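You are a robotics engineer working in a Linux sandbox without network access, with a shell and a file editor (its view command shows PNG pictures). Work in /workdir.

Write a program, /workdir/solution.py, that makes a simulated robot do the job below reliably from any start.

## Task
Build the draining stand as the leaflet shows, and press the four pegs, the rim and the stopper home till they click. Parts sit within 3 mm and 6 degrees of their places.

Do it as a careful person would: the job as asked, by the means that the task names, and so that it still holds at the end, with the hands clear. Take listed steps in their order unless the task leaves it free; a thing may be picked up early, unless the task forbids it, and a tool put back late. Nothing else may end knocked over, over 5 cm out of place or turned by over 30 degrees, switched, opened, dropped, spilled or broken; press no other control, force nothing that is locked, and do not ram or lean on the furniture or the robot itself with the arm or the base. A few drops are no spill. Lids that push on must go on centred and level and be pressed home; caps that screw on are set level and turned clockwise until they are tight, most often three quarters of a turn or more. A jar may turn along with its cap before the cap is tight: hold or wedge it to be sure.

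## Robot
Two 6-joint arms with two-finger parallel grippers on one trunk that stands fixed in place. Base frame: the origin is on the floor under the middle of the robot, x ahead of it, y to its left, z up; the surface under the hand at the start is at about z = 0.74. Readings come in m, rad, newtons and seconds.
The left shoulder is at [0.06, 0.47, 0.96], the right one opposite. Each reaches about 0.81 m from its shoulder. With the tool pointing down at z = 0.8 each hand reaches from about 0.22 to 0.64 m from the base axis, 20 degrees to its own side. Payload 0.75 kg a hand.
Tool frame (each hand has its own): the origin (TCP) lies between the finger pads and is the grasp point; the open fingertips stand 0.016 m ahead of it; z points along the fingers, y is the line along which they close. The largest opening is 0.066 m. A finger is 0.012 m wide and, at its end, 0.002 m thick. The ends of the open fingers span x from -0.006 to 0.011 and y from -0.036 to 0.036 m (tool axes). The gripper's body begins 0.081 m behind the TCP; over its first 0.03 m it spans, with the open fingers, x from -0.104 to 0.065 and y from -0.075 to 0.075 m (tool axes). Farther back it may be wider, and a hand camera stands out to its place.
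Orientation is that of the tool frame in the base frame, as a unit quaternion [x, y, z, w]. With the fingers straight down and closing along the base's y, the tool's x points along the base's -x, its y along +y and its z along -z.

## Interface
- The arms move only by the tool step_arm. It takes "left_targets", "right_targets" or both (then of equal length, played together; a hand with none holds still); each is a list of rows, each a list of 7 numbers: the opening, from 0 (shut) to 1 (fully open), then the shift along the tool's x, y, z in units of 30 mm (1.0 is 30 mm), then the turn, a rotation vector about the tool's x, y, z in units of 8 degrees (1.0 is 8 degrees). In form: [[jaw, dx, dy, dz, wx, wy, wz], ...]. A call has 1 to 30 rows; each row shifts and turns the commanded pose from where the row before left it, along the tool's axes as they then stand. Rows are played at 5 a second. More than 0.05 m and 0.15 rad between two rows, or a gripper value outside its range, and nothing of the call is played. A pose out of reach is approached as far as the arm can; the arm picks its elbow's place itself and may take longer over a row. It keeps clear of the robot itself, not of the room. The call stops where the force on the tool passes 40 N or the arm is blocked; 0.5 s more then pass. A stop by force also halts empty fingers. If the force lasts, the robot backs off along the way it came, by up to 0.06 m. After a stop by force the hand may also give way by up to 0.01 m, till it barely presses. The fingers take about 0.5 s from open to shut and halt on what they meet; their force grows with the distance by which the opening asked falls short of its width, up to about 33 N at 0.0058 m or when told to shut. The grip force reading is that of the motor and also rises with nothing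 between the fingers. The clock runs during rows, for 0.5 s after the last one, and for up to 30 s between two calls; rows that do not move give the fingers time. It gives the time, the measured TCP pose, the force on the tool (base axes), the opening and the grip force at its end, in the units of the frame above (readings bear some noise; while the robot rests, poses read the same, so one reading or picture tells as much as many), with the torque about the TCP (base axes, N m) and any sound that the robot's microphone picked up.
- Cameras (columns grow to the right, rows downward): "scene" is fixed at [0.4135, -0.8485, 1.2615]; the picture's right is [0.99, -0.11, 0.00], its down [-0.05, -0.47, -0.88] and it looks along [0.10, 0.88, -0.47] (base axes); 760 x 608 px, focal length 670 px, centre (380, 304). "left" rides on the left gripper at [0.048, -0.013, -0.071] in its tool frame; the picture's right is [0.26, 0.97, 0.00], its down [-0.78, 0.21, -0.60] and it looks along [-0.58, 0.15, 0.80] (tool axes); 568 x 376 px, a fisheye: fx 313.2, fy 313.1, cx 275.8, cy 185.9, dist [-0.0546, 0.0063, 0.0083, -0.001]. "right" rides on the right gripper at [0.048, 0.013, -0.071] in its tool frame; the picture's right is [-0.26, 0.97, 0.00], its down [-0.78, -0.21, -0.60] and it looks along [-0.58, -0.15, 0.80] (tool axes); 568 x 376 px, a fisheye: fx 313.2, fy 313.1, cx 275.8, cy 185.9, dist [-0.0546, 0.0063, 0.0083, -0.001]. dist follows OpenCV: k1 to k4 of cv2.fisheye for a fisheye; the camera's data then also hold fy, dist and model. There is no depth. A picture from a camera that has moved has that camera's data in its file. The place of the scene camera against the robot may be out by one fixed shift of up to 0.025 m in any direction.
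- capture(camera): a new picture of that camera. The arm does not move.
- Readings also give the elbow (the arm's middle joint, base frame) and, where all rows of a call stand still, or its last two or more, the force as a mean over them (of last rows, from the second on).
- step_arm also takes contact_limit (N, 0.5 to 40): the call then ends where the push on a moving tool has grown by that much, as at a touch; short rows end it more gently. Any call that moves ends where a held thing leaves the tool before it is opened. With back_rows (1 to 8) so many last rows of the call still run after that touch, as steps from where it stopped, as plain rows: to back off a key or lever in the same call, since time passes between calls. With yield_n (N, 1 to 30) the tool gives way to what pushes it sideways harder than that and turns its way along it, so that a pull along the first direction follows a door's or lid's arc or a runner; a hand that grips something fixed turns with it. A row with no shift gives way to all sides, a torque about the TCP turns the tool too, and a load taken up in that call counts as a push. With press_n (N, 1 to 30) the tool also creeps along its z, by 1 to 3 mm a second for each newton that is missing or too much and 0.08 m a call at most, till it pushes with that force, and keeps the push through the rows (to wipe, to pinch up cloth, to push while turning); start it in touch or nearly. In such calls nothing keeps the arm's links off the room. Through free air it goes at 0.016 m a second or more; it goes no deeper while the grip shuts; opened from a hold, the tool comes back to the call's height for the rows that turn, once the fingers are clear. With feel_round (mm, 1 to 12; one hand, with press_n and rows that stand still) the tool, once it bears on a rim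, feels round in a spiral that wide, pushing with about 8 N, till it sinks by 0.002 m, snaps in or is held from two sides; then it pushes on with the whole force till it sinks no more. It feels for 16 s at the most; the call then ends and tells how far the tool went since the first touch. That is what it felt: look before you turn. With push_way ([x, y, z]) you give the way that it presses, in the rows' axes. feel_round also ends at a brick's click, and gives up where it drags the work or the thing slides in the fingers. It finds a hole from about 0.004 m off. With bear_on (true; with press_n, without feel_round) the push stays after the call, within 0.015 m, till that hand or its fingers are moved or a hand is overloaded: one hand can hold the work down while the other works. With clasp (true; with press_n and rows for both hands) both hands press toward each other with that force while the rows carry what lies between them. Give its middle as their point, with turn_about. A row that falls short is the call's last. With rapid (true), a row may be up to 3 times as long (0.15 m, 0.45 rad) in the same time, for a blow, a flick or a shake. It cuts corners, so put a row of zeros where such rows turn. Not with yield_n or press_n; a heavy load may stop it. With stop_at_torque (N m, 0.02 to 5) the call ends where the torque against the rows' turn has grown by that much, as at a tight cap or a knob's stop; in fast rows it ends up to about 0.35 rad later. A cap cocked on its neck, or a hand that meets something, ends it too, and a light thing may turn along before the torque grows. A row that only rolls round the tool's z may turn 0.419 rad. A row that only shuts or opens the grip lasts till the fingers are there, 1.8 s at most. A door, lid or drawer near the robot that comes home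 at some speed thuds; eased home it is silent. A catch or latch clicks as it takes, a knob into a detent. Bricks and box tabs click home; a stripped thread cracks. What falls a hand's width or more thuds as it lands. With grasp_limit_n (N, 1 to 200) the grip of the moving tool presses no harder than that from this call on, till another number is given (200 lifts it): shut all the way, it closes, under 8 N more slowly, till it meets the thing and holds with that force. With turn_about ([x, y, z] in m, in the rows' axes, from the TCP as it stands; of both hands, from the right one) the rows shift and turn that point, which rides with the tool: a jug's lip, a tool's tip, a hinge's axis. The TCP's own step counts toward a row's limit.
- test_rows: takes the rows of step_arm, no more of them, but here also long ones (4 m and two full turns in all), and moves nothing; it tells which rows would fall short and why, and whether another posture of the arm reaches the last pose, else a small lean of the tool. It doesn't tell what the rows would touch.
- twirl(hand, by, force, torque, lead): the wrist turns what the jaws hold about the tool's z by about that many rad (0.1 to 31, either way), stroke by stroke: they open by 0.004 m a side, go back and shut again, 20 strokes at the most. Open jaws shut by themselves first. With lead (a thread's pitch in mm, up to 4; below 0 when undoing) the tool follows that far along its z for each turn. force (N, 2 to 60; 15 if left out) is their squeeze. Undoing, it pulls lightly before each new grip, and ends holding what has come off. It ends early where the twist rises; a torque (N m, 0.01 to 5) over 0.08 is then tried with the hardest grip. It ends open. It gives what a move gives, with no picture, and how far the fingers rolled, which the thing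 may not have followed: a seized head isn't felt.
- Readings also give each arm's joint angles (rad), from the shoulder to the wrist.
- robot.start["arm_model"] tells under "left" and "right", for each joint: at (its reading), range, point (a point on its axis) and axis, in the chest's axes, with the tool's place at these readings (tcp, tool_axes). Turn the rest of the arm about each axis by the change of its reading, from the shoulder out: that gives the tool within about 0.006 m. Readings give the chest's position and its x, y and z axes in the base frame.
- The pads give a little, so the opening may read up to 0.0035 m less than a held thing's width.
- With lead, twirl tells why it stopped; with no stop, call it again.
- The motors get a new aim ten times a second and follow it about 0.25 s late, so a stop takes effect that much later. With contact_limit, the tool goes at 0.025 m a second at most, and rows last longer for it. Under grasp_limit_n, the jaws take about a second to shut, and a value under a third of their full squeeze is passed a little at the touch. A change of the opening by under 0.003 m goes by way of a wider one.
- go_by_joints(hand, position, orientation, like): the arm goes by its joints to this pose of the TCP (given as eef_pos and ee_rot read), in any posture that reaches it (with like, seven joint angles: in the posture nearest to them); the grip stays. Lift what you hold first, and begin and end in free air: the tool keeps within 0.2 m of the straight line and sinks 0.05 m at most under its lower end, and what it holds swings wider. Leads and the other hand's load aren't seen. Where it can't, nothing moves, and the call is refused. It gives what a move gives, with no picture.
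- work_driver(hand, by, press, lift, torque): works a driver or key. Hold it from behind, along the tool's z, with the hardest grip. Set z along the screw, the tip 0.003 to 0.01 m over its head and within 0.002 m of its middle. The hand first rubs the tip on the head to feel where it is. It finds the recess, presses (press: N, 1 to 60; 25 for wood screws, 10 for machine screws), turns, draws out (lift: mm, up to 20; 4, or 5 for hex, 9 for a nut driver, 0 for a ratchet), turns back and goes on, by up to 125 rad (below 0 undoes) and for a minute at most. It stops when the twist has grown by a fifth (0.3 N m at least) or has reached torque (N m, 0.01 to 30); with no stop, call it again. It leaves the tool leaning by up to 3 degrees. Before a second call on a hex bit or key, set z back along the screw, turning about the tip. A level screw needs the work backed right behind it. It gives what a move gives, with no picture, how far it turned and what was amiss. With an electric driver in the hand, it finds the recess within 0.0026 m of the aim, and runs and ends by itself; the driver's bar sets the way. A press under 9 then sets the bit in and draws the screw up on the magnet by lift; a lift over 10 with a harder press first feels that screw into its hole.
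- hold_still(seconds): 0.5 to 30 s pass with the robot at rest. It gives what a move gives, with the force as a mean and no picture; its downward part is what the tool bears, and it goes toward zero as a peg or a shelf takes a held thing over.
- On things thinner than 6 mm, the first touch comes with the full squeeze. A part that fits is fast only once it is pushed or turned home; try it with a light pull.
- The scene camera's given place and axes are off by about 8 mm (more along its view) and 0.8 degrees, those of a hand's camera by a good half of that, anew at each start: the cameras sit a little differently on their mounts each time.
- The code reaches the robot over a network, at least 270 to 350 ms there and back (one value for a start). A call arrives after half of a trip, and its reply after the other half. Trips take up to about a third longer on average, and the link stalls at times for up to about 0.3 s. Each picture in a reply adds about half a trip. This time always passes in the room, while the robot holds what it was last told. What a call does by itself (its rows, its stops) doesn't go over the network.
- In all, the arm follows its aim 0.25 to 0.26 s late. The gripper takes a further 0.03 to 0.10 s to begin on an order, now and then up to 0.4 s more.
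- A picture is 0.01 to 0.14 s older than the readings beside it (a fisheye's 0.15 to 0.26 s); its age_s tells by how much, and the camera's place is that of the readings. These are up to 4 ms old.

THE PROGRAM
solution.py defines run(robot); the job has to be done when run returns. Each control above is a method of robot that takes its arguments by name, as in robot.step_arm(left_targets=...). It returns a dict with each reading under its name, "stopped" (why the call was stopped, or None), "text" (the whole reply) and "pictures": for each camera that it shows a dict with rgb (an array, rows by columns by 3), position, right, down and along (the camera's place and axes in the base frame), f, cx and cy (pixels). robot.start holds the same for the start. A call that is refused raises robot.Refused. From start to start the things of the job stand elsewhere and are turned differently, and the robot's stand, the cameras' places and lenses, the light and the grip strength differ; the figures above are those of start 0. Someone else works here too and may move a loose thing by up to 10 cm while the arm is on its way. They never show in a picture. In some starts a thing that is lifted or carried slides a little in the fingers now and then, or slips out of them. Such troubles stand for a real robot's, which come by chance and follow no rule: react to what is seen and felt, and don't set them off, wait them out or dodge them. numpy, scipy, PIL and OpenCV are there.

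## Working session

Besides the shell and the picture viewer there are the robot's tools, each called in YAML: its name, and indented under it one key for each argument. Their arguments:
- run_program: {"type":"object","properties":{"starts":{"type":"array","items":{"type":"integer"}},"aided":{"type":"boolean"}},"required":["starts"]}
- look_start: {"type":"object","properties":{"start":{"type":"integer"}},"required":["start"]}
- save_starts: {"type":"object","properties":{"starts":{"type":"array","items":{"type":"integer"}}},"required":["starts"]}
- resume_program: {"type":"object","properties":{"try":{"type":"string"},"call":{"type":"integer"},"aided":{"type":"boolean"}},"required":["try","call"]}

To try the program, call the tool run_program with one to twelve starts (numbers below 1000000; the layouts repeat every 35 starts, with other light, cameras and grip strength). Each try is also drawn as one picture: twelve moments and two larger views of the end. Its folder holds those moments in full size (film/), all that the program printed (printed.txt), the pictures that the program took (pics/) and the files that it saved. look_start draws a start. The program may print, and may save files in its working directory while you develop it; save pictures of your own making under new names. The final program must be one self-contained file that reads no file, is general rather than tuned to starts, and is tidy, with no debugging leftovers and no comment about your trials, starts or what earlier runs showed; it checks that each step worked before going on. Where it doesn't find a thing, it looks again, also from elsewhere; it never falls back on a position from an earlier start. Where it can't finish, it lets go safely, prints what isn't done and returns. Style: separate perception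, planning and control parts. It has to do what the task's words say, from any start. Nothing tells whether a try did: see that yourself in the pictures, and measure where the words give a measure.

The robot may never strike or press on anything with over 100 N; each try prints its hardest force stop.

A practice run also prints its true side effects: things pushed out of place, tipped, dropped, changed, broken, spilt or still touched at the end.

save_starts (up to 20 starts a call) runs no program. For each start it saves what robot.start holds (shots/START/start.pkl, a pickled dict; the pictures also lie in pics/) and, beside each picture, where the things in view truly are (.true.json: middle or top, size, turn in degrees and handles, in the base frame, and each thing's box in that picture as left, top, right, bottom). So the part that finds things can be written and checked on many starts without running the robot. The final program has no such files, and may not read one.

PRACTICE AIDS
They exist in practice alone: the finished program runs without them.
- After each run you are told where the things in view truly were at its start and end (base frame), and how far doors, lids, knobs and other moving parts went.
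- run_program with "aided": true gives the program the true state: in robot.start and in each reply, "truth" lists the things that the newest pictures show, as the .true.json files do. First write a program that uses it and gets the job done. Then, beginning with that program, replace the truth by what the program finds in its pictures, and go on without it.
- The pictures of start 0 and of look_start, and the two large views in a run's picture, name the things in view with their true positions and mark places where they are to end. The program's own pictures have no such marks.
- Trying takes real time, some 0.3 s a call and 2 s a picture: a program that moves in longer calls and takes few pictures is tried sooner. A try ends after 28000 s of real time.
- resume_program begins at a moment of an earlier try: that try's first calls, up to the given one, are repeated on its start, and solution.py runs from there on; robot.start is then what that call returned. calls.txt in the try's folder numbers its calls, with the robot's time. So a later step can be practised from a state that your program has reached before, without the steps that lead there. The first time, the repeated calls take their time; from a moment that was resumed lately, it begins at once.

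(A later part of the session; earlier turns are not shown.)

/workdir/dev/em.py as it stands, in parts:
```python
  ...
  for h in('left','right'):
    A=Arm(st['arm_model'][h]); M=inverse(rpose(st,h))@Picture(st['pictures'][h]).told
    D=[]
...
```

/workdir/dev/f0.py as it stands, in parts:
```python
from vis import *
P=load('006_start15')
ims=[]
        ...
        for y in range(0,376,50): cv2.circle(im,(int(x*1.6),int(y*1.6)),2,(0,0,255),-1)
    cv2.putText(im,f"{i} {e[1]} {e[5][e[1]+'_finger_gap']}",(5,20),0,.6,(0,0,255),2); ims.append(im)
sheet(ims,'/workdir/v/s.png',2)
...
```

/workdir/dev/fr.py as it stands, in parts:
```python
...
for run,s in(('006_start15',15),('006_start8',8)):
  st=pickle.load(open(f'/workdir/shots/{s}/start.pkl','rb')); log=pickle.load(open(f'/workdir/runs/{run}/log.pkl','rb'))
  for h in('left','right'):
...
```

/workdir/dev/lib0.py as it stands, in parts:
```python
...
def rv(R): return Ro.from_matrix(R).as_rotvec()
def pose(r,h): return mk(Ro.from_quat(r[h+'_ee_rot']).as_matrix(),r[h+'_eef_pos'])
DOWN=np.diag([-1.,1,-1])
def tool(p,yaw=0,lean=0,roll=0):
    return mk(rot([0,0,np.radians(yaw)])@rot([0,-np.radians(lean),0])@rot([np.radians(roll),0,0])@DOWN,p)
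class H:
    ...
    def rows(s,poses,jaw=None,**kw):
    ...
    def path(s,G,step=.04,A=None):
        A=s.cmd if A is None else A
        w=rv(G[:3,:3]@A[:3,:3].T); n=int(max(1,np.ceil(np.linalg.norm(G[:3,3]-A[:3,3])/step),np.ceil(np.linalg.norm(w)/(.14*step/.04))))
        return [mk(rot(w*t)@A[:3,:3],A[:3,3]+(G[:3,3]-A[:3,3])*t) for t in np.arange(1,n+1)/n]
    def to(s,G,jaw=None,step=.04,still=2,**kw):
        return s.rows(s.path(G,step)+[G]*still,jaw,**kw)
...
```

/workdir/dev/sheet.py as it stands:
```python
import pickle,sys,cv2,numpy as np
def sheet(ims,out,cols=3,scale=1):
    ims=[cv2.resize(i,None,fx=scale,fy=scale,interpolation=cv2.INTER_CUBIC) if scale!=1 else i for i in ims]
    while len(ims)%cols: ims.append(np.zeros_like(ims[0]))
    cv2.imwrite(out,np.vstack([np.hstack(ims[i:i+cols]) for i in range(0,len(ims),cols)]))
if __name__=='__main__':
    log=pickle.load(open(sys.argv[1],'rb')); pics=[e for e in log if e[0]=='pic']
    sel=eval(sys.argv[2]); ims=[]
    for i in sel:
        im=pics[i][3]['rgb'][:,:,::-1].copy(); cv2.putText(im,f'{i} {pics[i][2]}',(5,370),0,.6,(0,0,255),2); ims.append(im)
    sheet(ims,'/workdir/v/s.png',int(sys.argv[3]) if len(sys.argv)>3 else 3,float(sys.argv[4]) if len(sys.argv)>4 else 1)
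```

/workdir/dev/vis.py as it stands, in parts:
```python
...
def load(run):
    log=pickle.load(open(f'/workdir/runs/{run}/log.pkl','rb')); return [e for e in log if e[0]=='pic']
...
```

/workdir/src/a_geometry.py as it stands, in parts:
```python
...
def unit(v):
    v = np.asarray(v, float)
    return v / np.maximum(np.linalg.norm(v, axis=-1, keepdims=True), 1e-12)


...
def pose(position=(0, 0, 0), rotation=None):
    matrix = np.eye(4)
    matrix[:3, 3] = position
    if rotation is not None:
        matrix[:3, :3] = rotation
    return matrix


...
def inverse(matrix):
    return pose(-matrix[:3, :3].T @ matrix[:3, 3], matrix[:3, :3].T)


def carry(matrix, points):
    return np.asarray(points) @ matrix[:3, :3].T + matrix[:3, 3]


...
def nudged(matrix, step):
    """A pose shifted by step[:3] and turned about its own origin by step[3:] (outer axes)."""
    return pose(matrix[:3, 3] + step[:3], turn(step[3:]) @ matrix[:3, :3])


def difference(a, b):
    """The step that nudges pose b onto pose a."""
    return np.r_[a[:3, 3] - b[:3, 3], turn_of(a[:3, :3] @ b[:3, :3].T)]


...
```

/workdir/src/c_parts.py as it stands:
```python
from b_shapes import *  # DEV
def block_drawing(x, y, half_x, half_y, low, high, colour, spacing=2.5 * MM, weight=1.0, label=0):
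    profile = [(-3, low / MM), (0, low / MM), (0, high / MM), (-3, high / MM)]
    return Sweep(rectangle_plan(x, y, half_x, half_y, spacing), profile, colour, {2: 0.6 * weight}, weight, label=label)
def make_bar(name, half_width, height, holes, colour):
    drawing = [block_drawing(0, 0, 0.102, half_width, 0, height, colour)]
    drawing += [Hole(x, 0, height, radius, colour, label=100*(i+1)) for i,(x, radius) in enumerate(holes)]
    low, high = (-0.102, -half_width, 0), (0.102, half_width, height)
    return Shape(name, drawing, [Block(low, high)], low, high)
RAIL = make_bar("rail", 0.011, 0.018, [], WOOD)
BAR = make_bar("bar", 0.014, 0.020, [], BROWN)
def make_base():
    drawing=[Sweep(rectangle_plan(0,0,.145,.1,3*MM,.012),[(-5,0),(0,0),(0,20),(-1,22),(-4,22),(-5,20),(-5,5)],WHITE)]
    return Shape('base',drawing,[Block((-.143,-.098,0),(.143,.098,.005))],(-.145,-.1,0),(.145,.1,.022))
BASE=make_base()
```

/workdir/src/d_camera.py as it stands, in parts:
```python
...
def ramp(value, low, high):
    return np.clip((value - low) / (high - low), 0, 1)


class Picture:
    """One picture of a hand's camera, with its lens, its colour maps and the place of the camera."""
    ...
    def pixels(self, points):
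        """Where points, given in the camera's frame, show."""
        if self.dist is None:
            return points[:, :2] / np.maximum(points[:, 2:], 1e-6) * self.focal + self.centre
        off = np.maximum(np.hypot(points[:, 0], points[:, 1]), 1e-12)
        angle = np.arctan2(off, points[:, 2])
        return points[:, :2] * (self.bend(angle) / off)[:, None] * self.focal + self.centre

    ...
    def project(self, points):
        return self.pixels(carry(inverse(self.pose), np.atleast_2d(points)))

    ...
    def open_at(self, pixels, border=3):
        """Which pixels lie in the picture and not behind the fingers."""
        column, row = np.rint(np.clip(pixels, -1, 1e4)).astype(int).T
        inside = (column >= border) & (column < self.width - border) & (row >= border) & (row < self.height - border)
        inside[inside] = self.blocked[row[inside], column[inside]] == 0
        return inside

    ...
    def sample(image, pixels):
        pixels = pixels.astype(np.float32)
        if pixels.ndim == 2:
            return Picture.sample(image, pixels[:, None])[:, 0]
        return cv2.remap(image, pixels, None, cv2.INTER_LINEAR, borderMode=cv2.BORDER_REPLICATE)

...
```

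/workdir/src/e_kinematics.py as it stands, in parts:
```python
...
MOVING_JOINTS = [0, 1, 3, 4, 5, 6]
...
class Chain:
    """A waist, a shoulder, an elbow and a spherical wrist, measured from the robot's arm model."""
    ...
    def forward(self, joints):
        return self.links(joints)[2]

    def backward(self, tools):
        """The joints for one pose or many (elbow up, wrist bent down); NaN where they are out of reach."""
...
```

View /workdir/v/s.png

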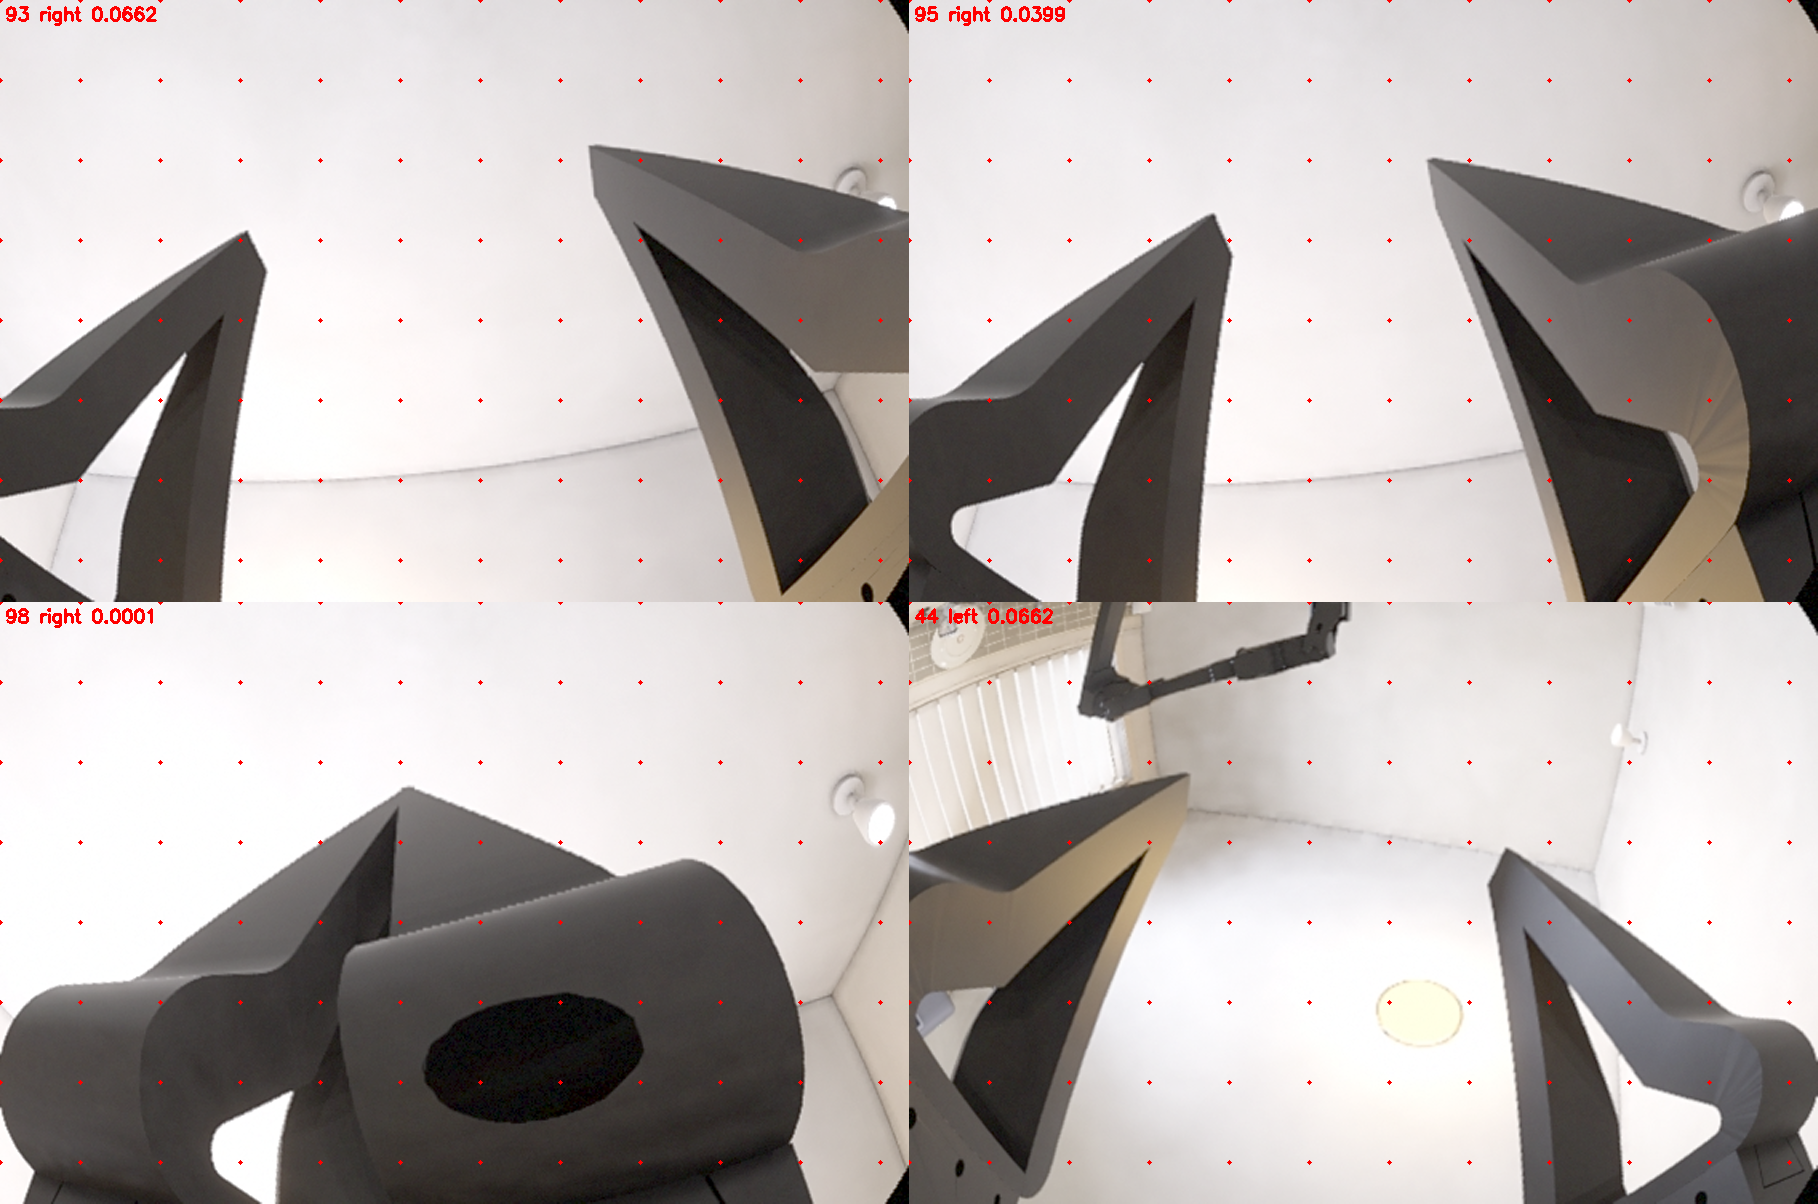

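```bash
cd /workdir && cat > dev/f1.py <<'E'
from vis import *
from scipy.optimize import least_squares
def rpose(r,h): return pose(r[h+'_eef_pos'],Rotation.from_quat(r[h+'_ee_rot']).as_matrix())
P=load('006_start15'); D=[]; mounts=[]
for s in [15]+[k for k in range(35) if k!=15]:
    st=pickle.load(open(f'/workdir/shots/{s}/start.pkl','rb'))
    for h in('left','right'):
        p=Picture(st['pictures'][h]); p.colours=None; mounts.append(inverse(rpose(st,h))@p.told); D.append((p,len(mounts)-1,st[h+'_finger_gap']))
for i in list(range(44,49))+list(range(93,98)):
    e=P[i]; p=Picture(e[3]); p.colours=None; D.append((p,int(e[1]=='right'),e[5][e[1]+'_finger_gap']))
print('mount spread',np.std([difference(m,mounts[k%2]) for k,m in enumerate(mounts)][::2],0)*1000)
# params mm: xa,xb,y0,t,za, xc,yc, xd,yd
g=np.array([6,-6,0,2,16,-22,0,22,12.])
def lines(g):
    xa,xb,y0,t,za,xc,yc,xd,yd=g; o=[]
    for (a,b,n,lo,hi) in(((xa,y0+t,za),(xd,yd,-35),14,.04,.9),((xa,y0,za),(xb,y0,za),6,.15,.85),((xb,y0,za),(xc,yc,-35),14,.04,.95)):
        a=np.array(a);b=np.array(b); o.append((a+np.linspace(lo,hi,n)[:,None]*(b-a),np.tile(unit(b-a),(n,1))))
    return np.vstack([k[0] for k in o])*MM,np.vstack([k[1] for k in o])
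def proj(p,M,gap,g,tan=False):
    pts,t=lines(g); pts=pts+[0,gap/2,0]; pts=np.vstack([pts,pts*[1,-1,1]]); t=np.vstack([t,t*[1,-1,1]]); p.pose=M; u=p.project(pts)
    if not tan: return u
    n=unit(p.project(pts+1e-4*t)-u)[:,::-1]*[1,-1]; k=len(u)//2
    c=p.project(np.array([[.003,gap/2+.002,-.01],[.003,-gap/2-.002,-.01]])); c=np.repeat(c,k,0)
    return u,n*np.sign(np.sum(n*(u-c),1))[:,None]
X=np.zeros((70,6))
for reach in(40,25,15,8,4,3,2,2):
    H=np.zeros((9+420,9+420)); b=np.zeros(429); st=[]
    for p,k,gap in D:
        M=nudged(mounts[k],X[k]); u,n=proj(p,M,gap,g,True); o=np.arange(-reach-2,reach+2.1,.25)
        v=Picture.sample(p.smooth.mean(2),u[:,None]+o[None,:,None]*n[:,None]); d=(v[:,8:]-v[:,:-8]); sc=d/(20+v[:,:-8])*(v[:,:-8]<90); j=np.clip(np.argmax(sc,1),4,d.shape[1]-5); r_=np.arange(len(u))
        jj=j[:,None]+np.arange(-4,5); j=jj[r_,np.argmax(d[r_[:,None],jj],1)]; r=o[4:-4][j]; w=ramp(sc.max(1),.1,.4)*p.open_at(u,12)/(1+(r/max(.4,reach/2))**2)**2/max(1,reach/3)**2
        J=np.c_[np.array([np.sum((proj(p,M,gap,g+.01*e)-u)*n,1)/.01 for e in np.eye(9)]).T,np.array([np.sum((proj(p,nudged(M,1e-5*e),gap,g)-u)*n,1)/1e-5 for e in np.eye(6)]).T]
        ix=np.r_[0:9,9+6*k:15+6*k]; H[np.ix_(ix,ix)]+=J.T@(J*w[:,None]); b[ix]+=J.T@(w*r); st.append(np.median(np.abs(r)))
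    pr=np.r_[[.01]*9,np.tile([1/.003**2]*3+[1/.005**2]*3,70)]*.3; x=np.linalg.solve(H+np.diag(pr),b-pr*np.r_[np.zeros(9),X.ravel()]); g=g+x[:9]; X+=x[9:].reshape(70,6)
    print(reach,g,np.median(st),np.max(st))
print(X.mean(0)*1000,X.std(0)*1000); print(X[::2].mean(0)*1000,X[1::2].mean(0)*1000); print(X[:2]*1000)
pickle.dump([nudged(m,x) for m,x in zip(mounts,X)][:2],open('m15.pkl','wb'))
ims=[]
for p,k,gap in[D[70],D[73],D[77],D[79],D[5],D[8]]:
    u=proj(p,nudged(mounts[k],X[k]),gap,g); im=p.rgb[:,:,::-1].copy()
    for q in u: cv2.circle(im,tuple(np.rint(q).astype(int)),1,(0,0,255),-1)
    ims.append(im)
sheet(ims,'/workdir/v/s.png',3)
E
cd dev && python3 f1.py
```

```text
mount spread [0.71 0.65 0.28 1.46 1.21 1.05]
40 [  6.84  -3.02   1.58   2.3   18.29 -20.74   4.97  20.07  20.08] 11.75 26.25
25 [  7.9   -2.72   1.34   0.26  18.83 -21.3    6.07  19.03  23.92] 1.5625 12.25
15 [  8.05  -2.61   1.15   0.29  18.6  -21.22   6.12  18.9   24.54] 0.5 5.5
8 [  8.14  -2.36   0.96   0.71  18.13 -20.74   5.87  18.97  24.41] 0.25 2.75
4 [  8.31  -2.07   0.75   0.97  17.62 -20.37   5.68  19.02  24.26] 0.25 2.125
3 [  8.35  -1.95   0.67   1.13  17.41 -20.21   5.59  19.03  24.23] 0.25 2.0
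2 [  8.39  -1.83   0.58   1.3   17.2  -19.97   5.46  19.05  24.14] 0.25 1.0
2 [  8.51  -1.58   0.4    1.58  16.73 -19.65   5.29  19.04  24.12] 0.25 1.0
[-0.   -0.22  0.   -1.3  -0.01  2.11] [4.29 2.67 4.94 4.32 4.66 4.29]
[-0.31 -0.12 -0.09 -1.3  -1.16  1.38] [ 0.31 -0.32  0.09 -1.31  1.13  2.84]
[[  3.9    0.46   0.55  -7.86 -12.45   2.26]
 [ -5.97   2.27   4.    -7.75  -5.74  -5.81]]
```

View /workdir/v/s.png

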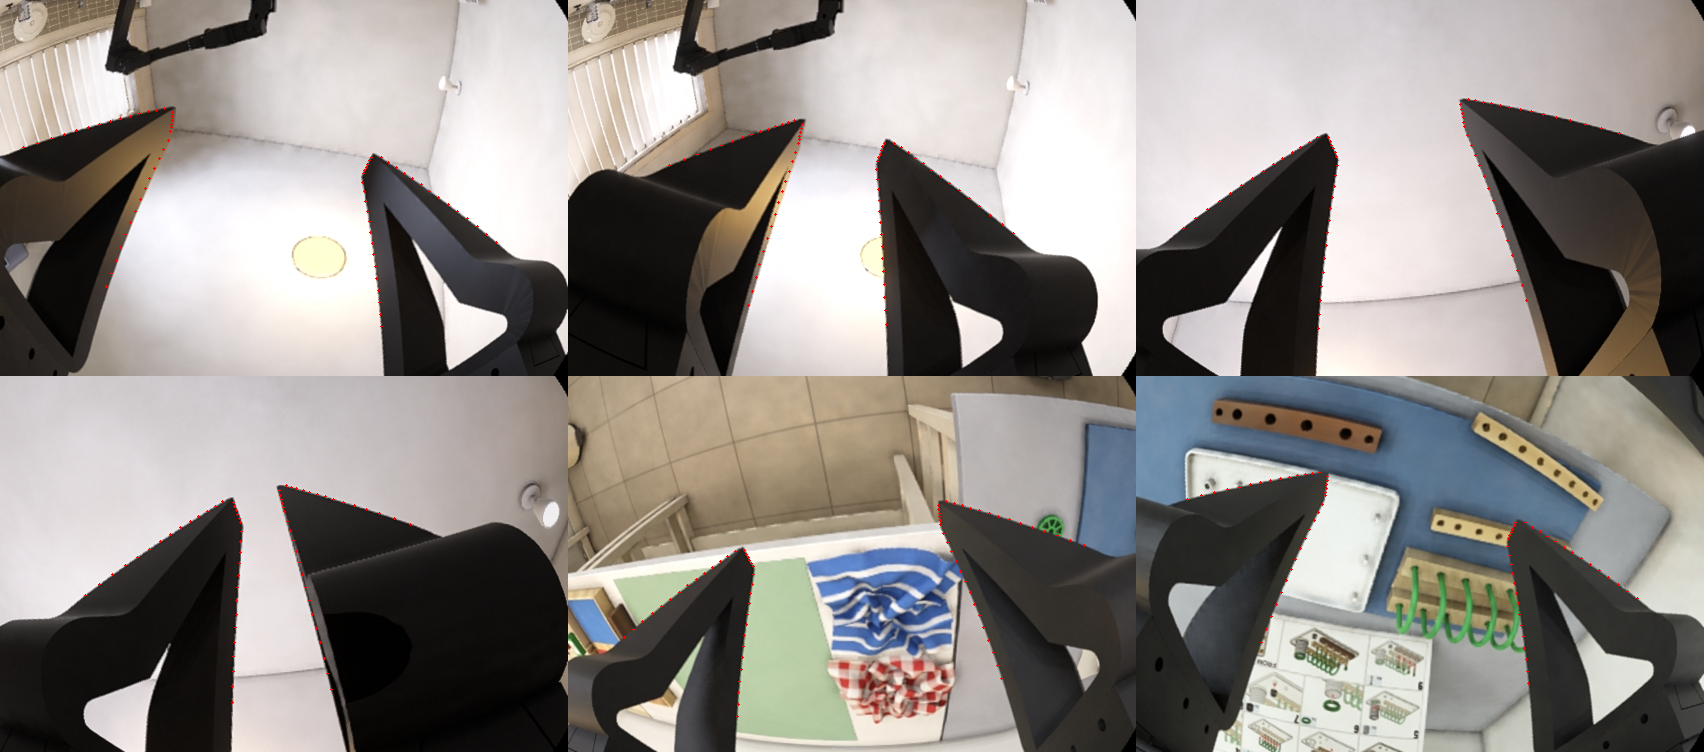

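```bash
cd /workdir/dev && sed -i 's/^g=np.array.*/g=np.array([8.6,-1.4,0.2,1.8,16.3,-19.5,5.2,19,24.1])/; s/for reach in(40,25,15,8,4,3,2,2)/for reach in(40,25,15,8,4,3,2,2,2,2,2,2,2,2,2,2)/' f1.py && python3 f1.py | tail -7 && cat > f2.py <<'E'
from vis import *
from scipy.optimize import minimize
P=load('006_start15'); M=pickle.load(open('m15.pkl','rb')); D=[]
for i in list(range(45,50))+list(range(93,99)):
    e=P[i]; p=Picture(e[3]); p.pose=M[int(e[1]=='right')]; m=(p.smooth.mean(2)<110); m[:85]=0
    m=m.astype(np.uint8)
    D.append((p,e[5][e[1]+'_finger_gap'],m))
def pieces(b):
    xc,zc,r,y1,y2,xe,ze=b
    wedge=[(8.8,0,16),(8.8,2,16),(-1.2,0,16),(-1.2,2,16),(19,24,-35),(19,5,-35),(-19.3,5,-35),(-19.3,22,-35)]
    a=np.linspace(0,2*np.pi,16,endpoint=False)
    bulge=[(xc+r*np.cos(t),y,zc+r*np.sin(t)) for t in a for y in(y1,y2)]+[(xe,y,ze) for y in(y1,y2)]
    root=[(19,24,-35),(19,5,-35),(-19.3,5,-35),(-19.3,22,-35)]+[(x,y,-85) for x in(-30,20) for y in(y1,y2)]
    return [np.array(k)*MM for k in(wedge,bulge,root)]
from scipy.spatial import ConvexHull
def mask(p,gap,b):
    m=np.zeros((376,568),np.uint8)
    for k in pieces(b):
        for s in(1,-1):
            c=carry(inverse(p.pose),(k+[0,gap/2,0])*[1,s,1]); c[:,2]=np.maximum(c[:,2],.002); f=c[:,:2]/c[:,2:]; h=unit(c[cv2.convexHull(f.astype(np.float32),returnPoints=False)[:,0]])
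            t=np.linspace(0,1,8,endpoint=False)[None,:,None]; line=(h[:,None]*(1-t)+np.roll(h,-1,0)[:,None]*t).reshape(-1,3)
            cv2.fillPoly(m,[np.rint(p.pixels(line)*16).astype(np.int32)],1,shift=4)
    return m
def cost(b): return sum((lambda k:(np.sum(m>k)*3+np.sum(m<k))/1e3)(mask(p,gap,b)) for p,gap,m in D)
b=np.array([20,-56,10,6,28,19,-42.])
for k in range(2): b=minimize(cost,b,method='Nelder-Mead',options=dict(initial_simplex=np.vstack([b,b+3*np.eye(7)]),maxfev=500)).x; print(b,cost(b))
ims=[]
for p,gap,m in[D[i] for i in(0,3,4,5,8,10)]:
    im=(255*(p.rgb[:,:,::-1]/255.)**.6).astype(np.uint8).copy(); cv2.drawContours(im,cv2.findContours(mask(p,gap,b),cv2.RETR_LIST,1)[0],-1,(0,0,255)); ims.append(im)
sheet(ims,'/workdir/v/s.png',3)
E
python3 f2.py
```

```text
2 [  8.85  -1.     0.08   2.07  15.62 -18.99   5.02  19.1   23.98] 0.25 0.5
2 [  8.85  -0.99   0.08   2.06  15.62 -18.99   5.02  19.09  24.  ] 0.25 0.5
2 [  8.87  -0.99   0.07   2.04  15.6  -18.96   5.01  19.1   23.98] 0.25 0.5
[-0.   -0.36 -0.   -1.15 -0.02  1.7 ] [4.18 2.7  4.57 4.4  4.64 4.48]
[-0.2  -0.04 -0.37 -1.74 -1.01  1.62] [ 0.2  -0.68  0.36 -0.57  0.97  1.78]
[[  4.39   0.19  -0.86  -5.37 -12.53   0.43]
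 [ -5.94   2.33   3.82  -5.37  -4.98  -5.52]]
[ 14.93 -51.5   13.23   7.08  26.19  23.14 -44.08] 102.222
[ 14.93 -51.5   13.24   8.6   26.18  23.1  -44.06] 101.805
```

View /workdir/v/s.png

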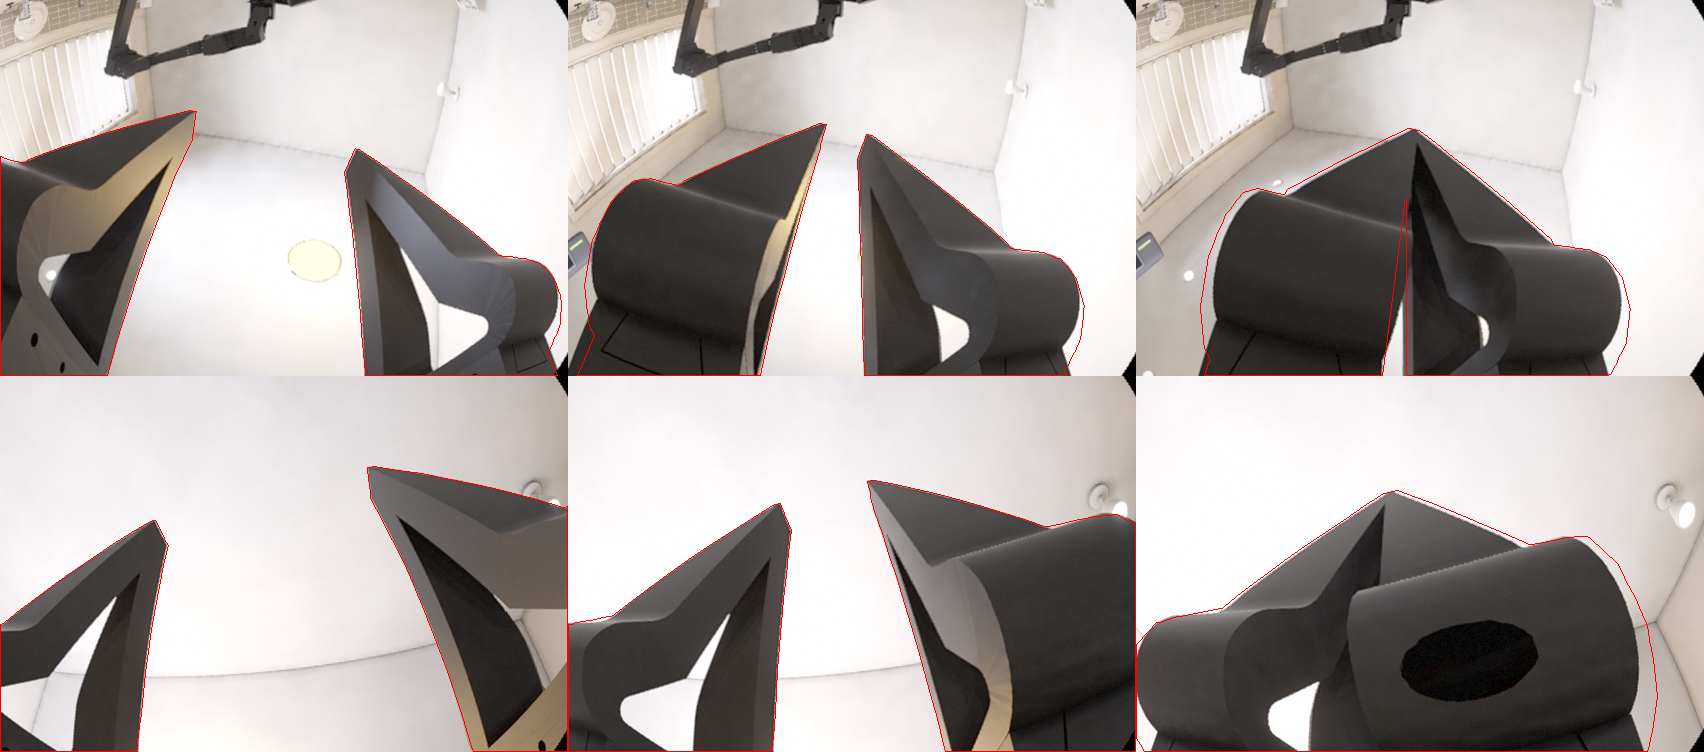

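```bash
cd /workdir
cat > solution.py <<'E'
import sys; sys.path[:0]=['/workdir/dev','/workdir/src']
from lib0 import *
from e_kinematics import Chain
def run(robot):
    log=[]; rng=np.random.default_rng(1)
    for h,sg in(('left',1),('right',-1)):
        A=H(robot,h,log); C=Chain(robot.start['arm_model'][h],np.array(robot.start['chest position']))
        for k,P in enumerate((tool([.40,sg*.12,.93],0,20),tool([.42,sg*.4,.95],sg*40,0))):
            A.to(P,still=3); q0=C.backward(P); q=q0.copy(); log.append(('mark',h,k))
            for i in range(45):
                if i%5==0: sgn=-np.sign(q-q0+rng.normal(0,.004,6)); size=rng.choice([.002,.004,.007,.012],6)*[1,2,1,1,1,1]
                q=q+sgn*size; G=C.forward(q); A.rows([G]*3)
                if i%15==14:
                    r=robot.hold_still(seconds=3); log.append(('hold',h,A.cmd.copy(),{k:v for k,v in r.items() if k not in('pictures','truth')}))
        A.to(tool([.35,sg*.45,1.0]))
    pickle.dump(log,open('log.pkl','wb'))
E
```

```text
(no output)
```

run_program:
  starts: [0,3]

```text
start 0: the program ran to its end; ended at 323 s after 198 calls; force stops 0; side effects: none; picture: runs/008_start0/film.png
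truly, at the start (base frame, m): draining base middle [0.525, 0.065, 0.763], turned -90.0 degrees; plate rail middle [0.365, 0.33, 0.761], turned -90.0 degrees; plate rail middle [0.42, 0.33, 0.761], turned -90.0 degrees; peg bar middle [0.329, 0.007, 0.762], turned -90.0 degrees; plate hoop middle [0.55, 0.435, 0.802], turned -90.0 degrees; plate hoop middle [0.55, 0.399, 0.802], turned -90.0 degrees; plate hoop middle [0.55, 0.363, 0.802], turned -90.0 degrees; plate hoop middle [0.55, 0.327, 0.802], turned -90.0 degrees; plate hoop middle [0.55, 0.291, 0.802], turned -90.0 degrees; plate hoop middle [0.55, 0.255, 0.802], turned -90.0 degrees; drain grid middle [0.381, -0.257, 0.756], turned -68.0 degrees; cutlery sleeve middle [0.498, -0.407, 0.768], turned 174.0 degrees; glass peg middle [0.585, -0.147, 0.806], turned -90.0 degrees; glass peg middle [0.585, -0.192, 0.806], turned -90.0 degrees; glass peg middle [0.585, -0.237, 0.806], turned -90.0 degrees; glass peg middle [0.585, -0.282, 0.806], turned -90.0 degrees
truly, at the end (base frame, m): draining base middle [0.525, 0.065, 0.763], turned -90.0 degrees; plate rail middle [0.365, 0.33, 0.761], turned -90.0 degrees; plate rail middle [0.42, 0.33, 0.761], turned -90.0 degrees; peg bar middle [0.329, 0.007, 0.762], turned -90.0 degrees; plate hoop middle [0.55, 0.435, 0.802], turned -90.0 degrees; plate hoop middle [0.55, 0.399, 0.802], turned -90.0 degrees; plate hoop middle [0.55, 0.363, 0.802], turned -90.0 degrees; plate hoop middle [0.55, 0.327, 0.802], turned -90.0 degrees; plate hoop middle [0.55, 0.291, 0.802], turned -90.0 degrees; plate hoop middle [0.55, 0.255, 0.802], turned -90.0 degrees; drain grid middle [0.381, -0.257, 0.756], turned -68.0 degrees; cutlery sleeve middle [0.498, -0.407, 0.768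], turned 174.0 degrees; glass peg middle [0.585, -0.147, 0.806], turned -90.0 degrees; glass peg middle [0.585, -0.192, 0.806], turned -90.0 degrees; glass peg middle [0.585, -0.237, 0.806], turned -90.0 degrees; glass peg middle [0.585, -0.282, 0.806], turned -90.0 degrees

start 3: the program ran to its end; ended at 322 s after 198 calls; force stops 0; side effects: none; picture: runs/008_start3/film.png
truly, at the start (base frame, m): draining base middle [0.525, 0.015, 0.763], turned -90.0 degrees; plate rail middle [0.331, 0.311, 0.761], turned -99.0 degrees; plate rail middle [0.439, 0.307, 0.761], turned 94.0 degrees; peg bar middle [0.37, 0.015, 0.762], turned -90.0 degrees; plate hoop middle [0.55, 0.385, 0.802], turned -90.0 degrees; plate hoop middle [0.55, 0.349, 0.802], turned -90.0 degrees; plate hoop middle [0.55, 0.313, 0.802], turned -90.0 degrees; plate hoop middle [0.55, 0.277, 0.802], turned -90.0 degrees; plate hoop middle [0.55, 0.241, 0.802], turned -90.0 degrees; plate hoop middle [0.55, 0.205, 0.802], turned -90.0 degrees; drain grid middle [0.457, -0.296, 0.756], turned -17.0 degrees; cutlery sleeve middle [0.433, -0.374, 0.794], turned -14.0 degrees; glass peg middle [0.585, -0.197, 0.806], turned -90.0 degrees; glass peg middle [0.585, -0.242, 0.806], turned -90.0 degrees; glass peg middle [0.585, -0.287, 0.806], turned -90.0 degrees; glass peg middle [0.585, -0.332, 0.806], turned -90.0 degrees
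truly, at the end (base frame, m): draining base middle [0.525, 0.015, 0.763], turned -90.0 degrees; plate rail middle [0.331, 0.311, 0.761], turned -99.0 degrees; plate rail middle [0.439, 0.307, 0.761], turned 94.0 degrees; peg bar middle [0.37, 0.015, 0.762], turned -90.0 degrees; plate hoop middle [0.55, 0.385, 0.802], turned -90.0 degrees; plate hoop middle [0.55, 0.349, 0.802], turned -90.0 degrees; plate hoop middle [0.55, 0.313, 0.802], turned -90.0 degrees; plate hoop middle [0.55, 0.277, 0.802], turned -90.0 degrees; plate hoop middle [0.55, 0.241, 0.802], turned -90.0 degrees; plate hoop middle [0.55, 0.205, 0.802], turned -90.0 degrees; drain grid middle [0.457, -0.296, 0.756], turned -17.0 degrees; cutlery sleeve middle [0.433, -0.374, 0.794], turned -14.0 degrees; glass peg middle [0.585, -0.197, 0.806], turned -90.0 degrees; glass peg middle [0.585, -0.242, 0.806], turned -90.0 degrees; glass peg middle [0.585, -0.287, 0.806], turned -90.0 degrees; glass peg middle [0.585, -0.332, 0.806], turned -90.0 degrees
```

```bash
cd /workdir/dev && cat > plot.py <<'E'
import numpy as np,cv2
COL=[(200,0,0),(0,0,220),(0,150,0),(150,0,150),(0,150,200),(90,90,90)]
def plot(series,title='',w=420,h=220,line=True):
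    im=np.full((h,w,3),255,np.uint8); S=[(np.arange(len(s)),np.asarray(s)) if not isinstance(s,tuple) else tuple(map(np.asarray,s)) for s in series]
    X=np.concatenate([s[0] for s in S]);Y=np.concatenate([s[1] for s in S]); x0,x1,y0,y1=X.min(),X.max()+1e-9,np.nanmin(Y),np.nanmax(Y)+1e-9
    f=lambda x,y:(int(35+(x-x0)/(x1-x0)*(w-45)),int(h-15-(y-y0)/(y1-y0)*(h-35)))
    for y in np.linspace(y0,y1,5): cv2.line(im,f(x0,y),f(x1,y),(225,225,225)); cv2.putText(im,f'{y:.3g}',(0,f(x0,y)[1]+3),0,.35,(0,0,0))
    for x in np.linspace(x0,x1,5): cv2.putText(im,f'{x:.3g}',(f(x,y0)[0]-15,h-2),0,.35,(0,0,0))
    for k,(x,y) in enumerate(S):
        P=[f(a,b) for a,b in zip(x,y) if np.isfinite(b)]
        for p in P: cv2.circle(im,p,2,COL[k%6],-1)
        if line: cv2.polylines(im,[np.array(P)],False,COL[k%6],1,cv2.LINE_AA)
    cv2.putText(im,title,(40,12),0,.45,(0,0,0)); return im
E
cat > fr2.py <<'E'
from vis import *
from e_kinematics import *
from plot import plot
ims=[]
for s,h,k in((0,'left',0),(0,'right',0),(3,'left',1),(3,'right',0)):
    st=pickle.load(open(f'/workdir/shots/{s}/start.pkl','rb')); log=pickle.load(open(f'/workdir/runs/008_start{s}/log.pkl','rb'))
    C=Chain(st['arm_model'][h],np.array(st['chest position'])); i=[n for n,e in enumerate(log) if e[0]=='mark' and e[1:]==(h,k)][0]
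    E=log[i+1:i+49]; qc=np.array([C.backward(e[2]) for e in E]); q=np.array([np.array(e[3][h+'_joint angles'])[MOVING_JOINTS] for e in E])
    ims.append([plot([(qc[:,j]-qc[0,j])*1e3,(q[:,j]-qc[0,j])*1e3],f'{s} {h} j{j}',470,200) for j in range(6)])
    print(np.std([C.forward(a)[:3,3]-e[3][h+'_eef_pos'] for a,e in zip(q,E)],0)*1e3,np.mean([C.forward(a)[:3,3]-e[3][h+'_eef_pos'] for a,e in zip(q,E)],0)*1e3)
sheet([ims[c][j] for j in range(6) for c in range(4)],'/workdir/v/s.png',4)
print(E[5][3]['text'])
E
python3 fr2.py
```

```text
[0.27 0.3  0.29] [-0.18 -0.03 -0.02]
[0.27 0.27 0.29] [-0.22  0.01  0.11]
[0.25 0.21 0.26] [-0.31  0.13 -0.02]
[0.29 0.27 0.28] [-0.32  0.15  0.04]
time_s: 171.4
left_eef_pos: [0.3507, 0.4483, 0.9957]
left_ee_rot: [0.001, 1.0, -0.008, -0.005]
left_contact_force: [5.7, -0.5, -1.1]
left_mean force: [5.7, -0.79, -1.34]
left_torque: [-0.05, -0.14, 0.04]
left_finger_gap: 0.0658
left_grasp_force: 0.1
left_joint angles: [0.065, -0.19, 0.0, 1.998, 0.016, 1.344, 0.058]
left_elbow: [0.0622, 0.4701, 1.2691]
right_eef_pos: [0.3956, -0.087, 0.9571]
right_ee_rot: [-0.041, 0.975, 0.034, 0.214]
right_contact_force: [2.9, 4.3, -1.0]
right_mean force: [3.7, 6.41, -0.34]
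right_torque: [0.15, -0.15, 0.07]
right_finger_gap: 0.0659
right_grasp_force: 0.0
right_joint angles: [0.967, 0.344, 0.0, 1.511, -0.356, 0.993, 1.033]
right_elbow: [0.15, -0.3401, 1.2233]
right joints allow a turn about the tool's z of: [1.92, -4.014]
chest position: [-0.0002, 0.0001, 0.96]
chest axes: [[1.0, 0.0, 0.0], [0.0, 1.0, 0.0], [0.0, 0.0, 1.0]]
```

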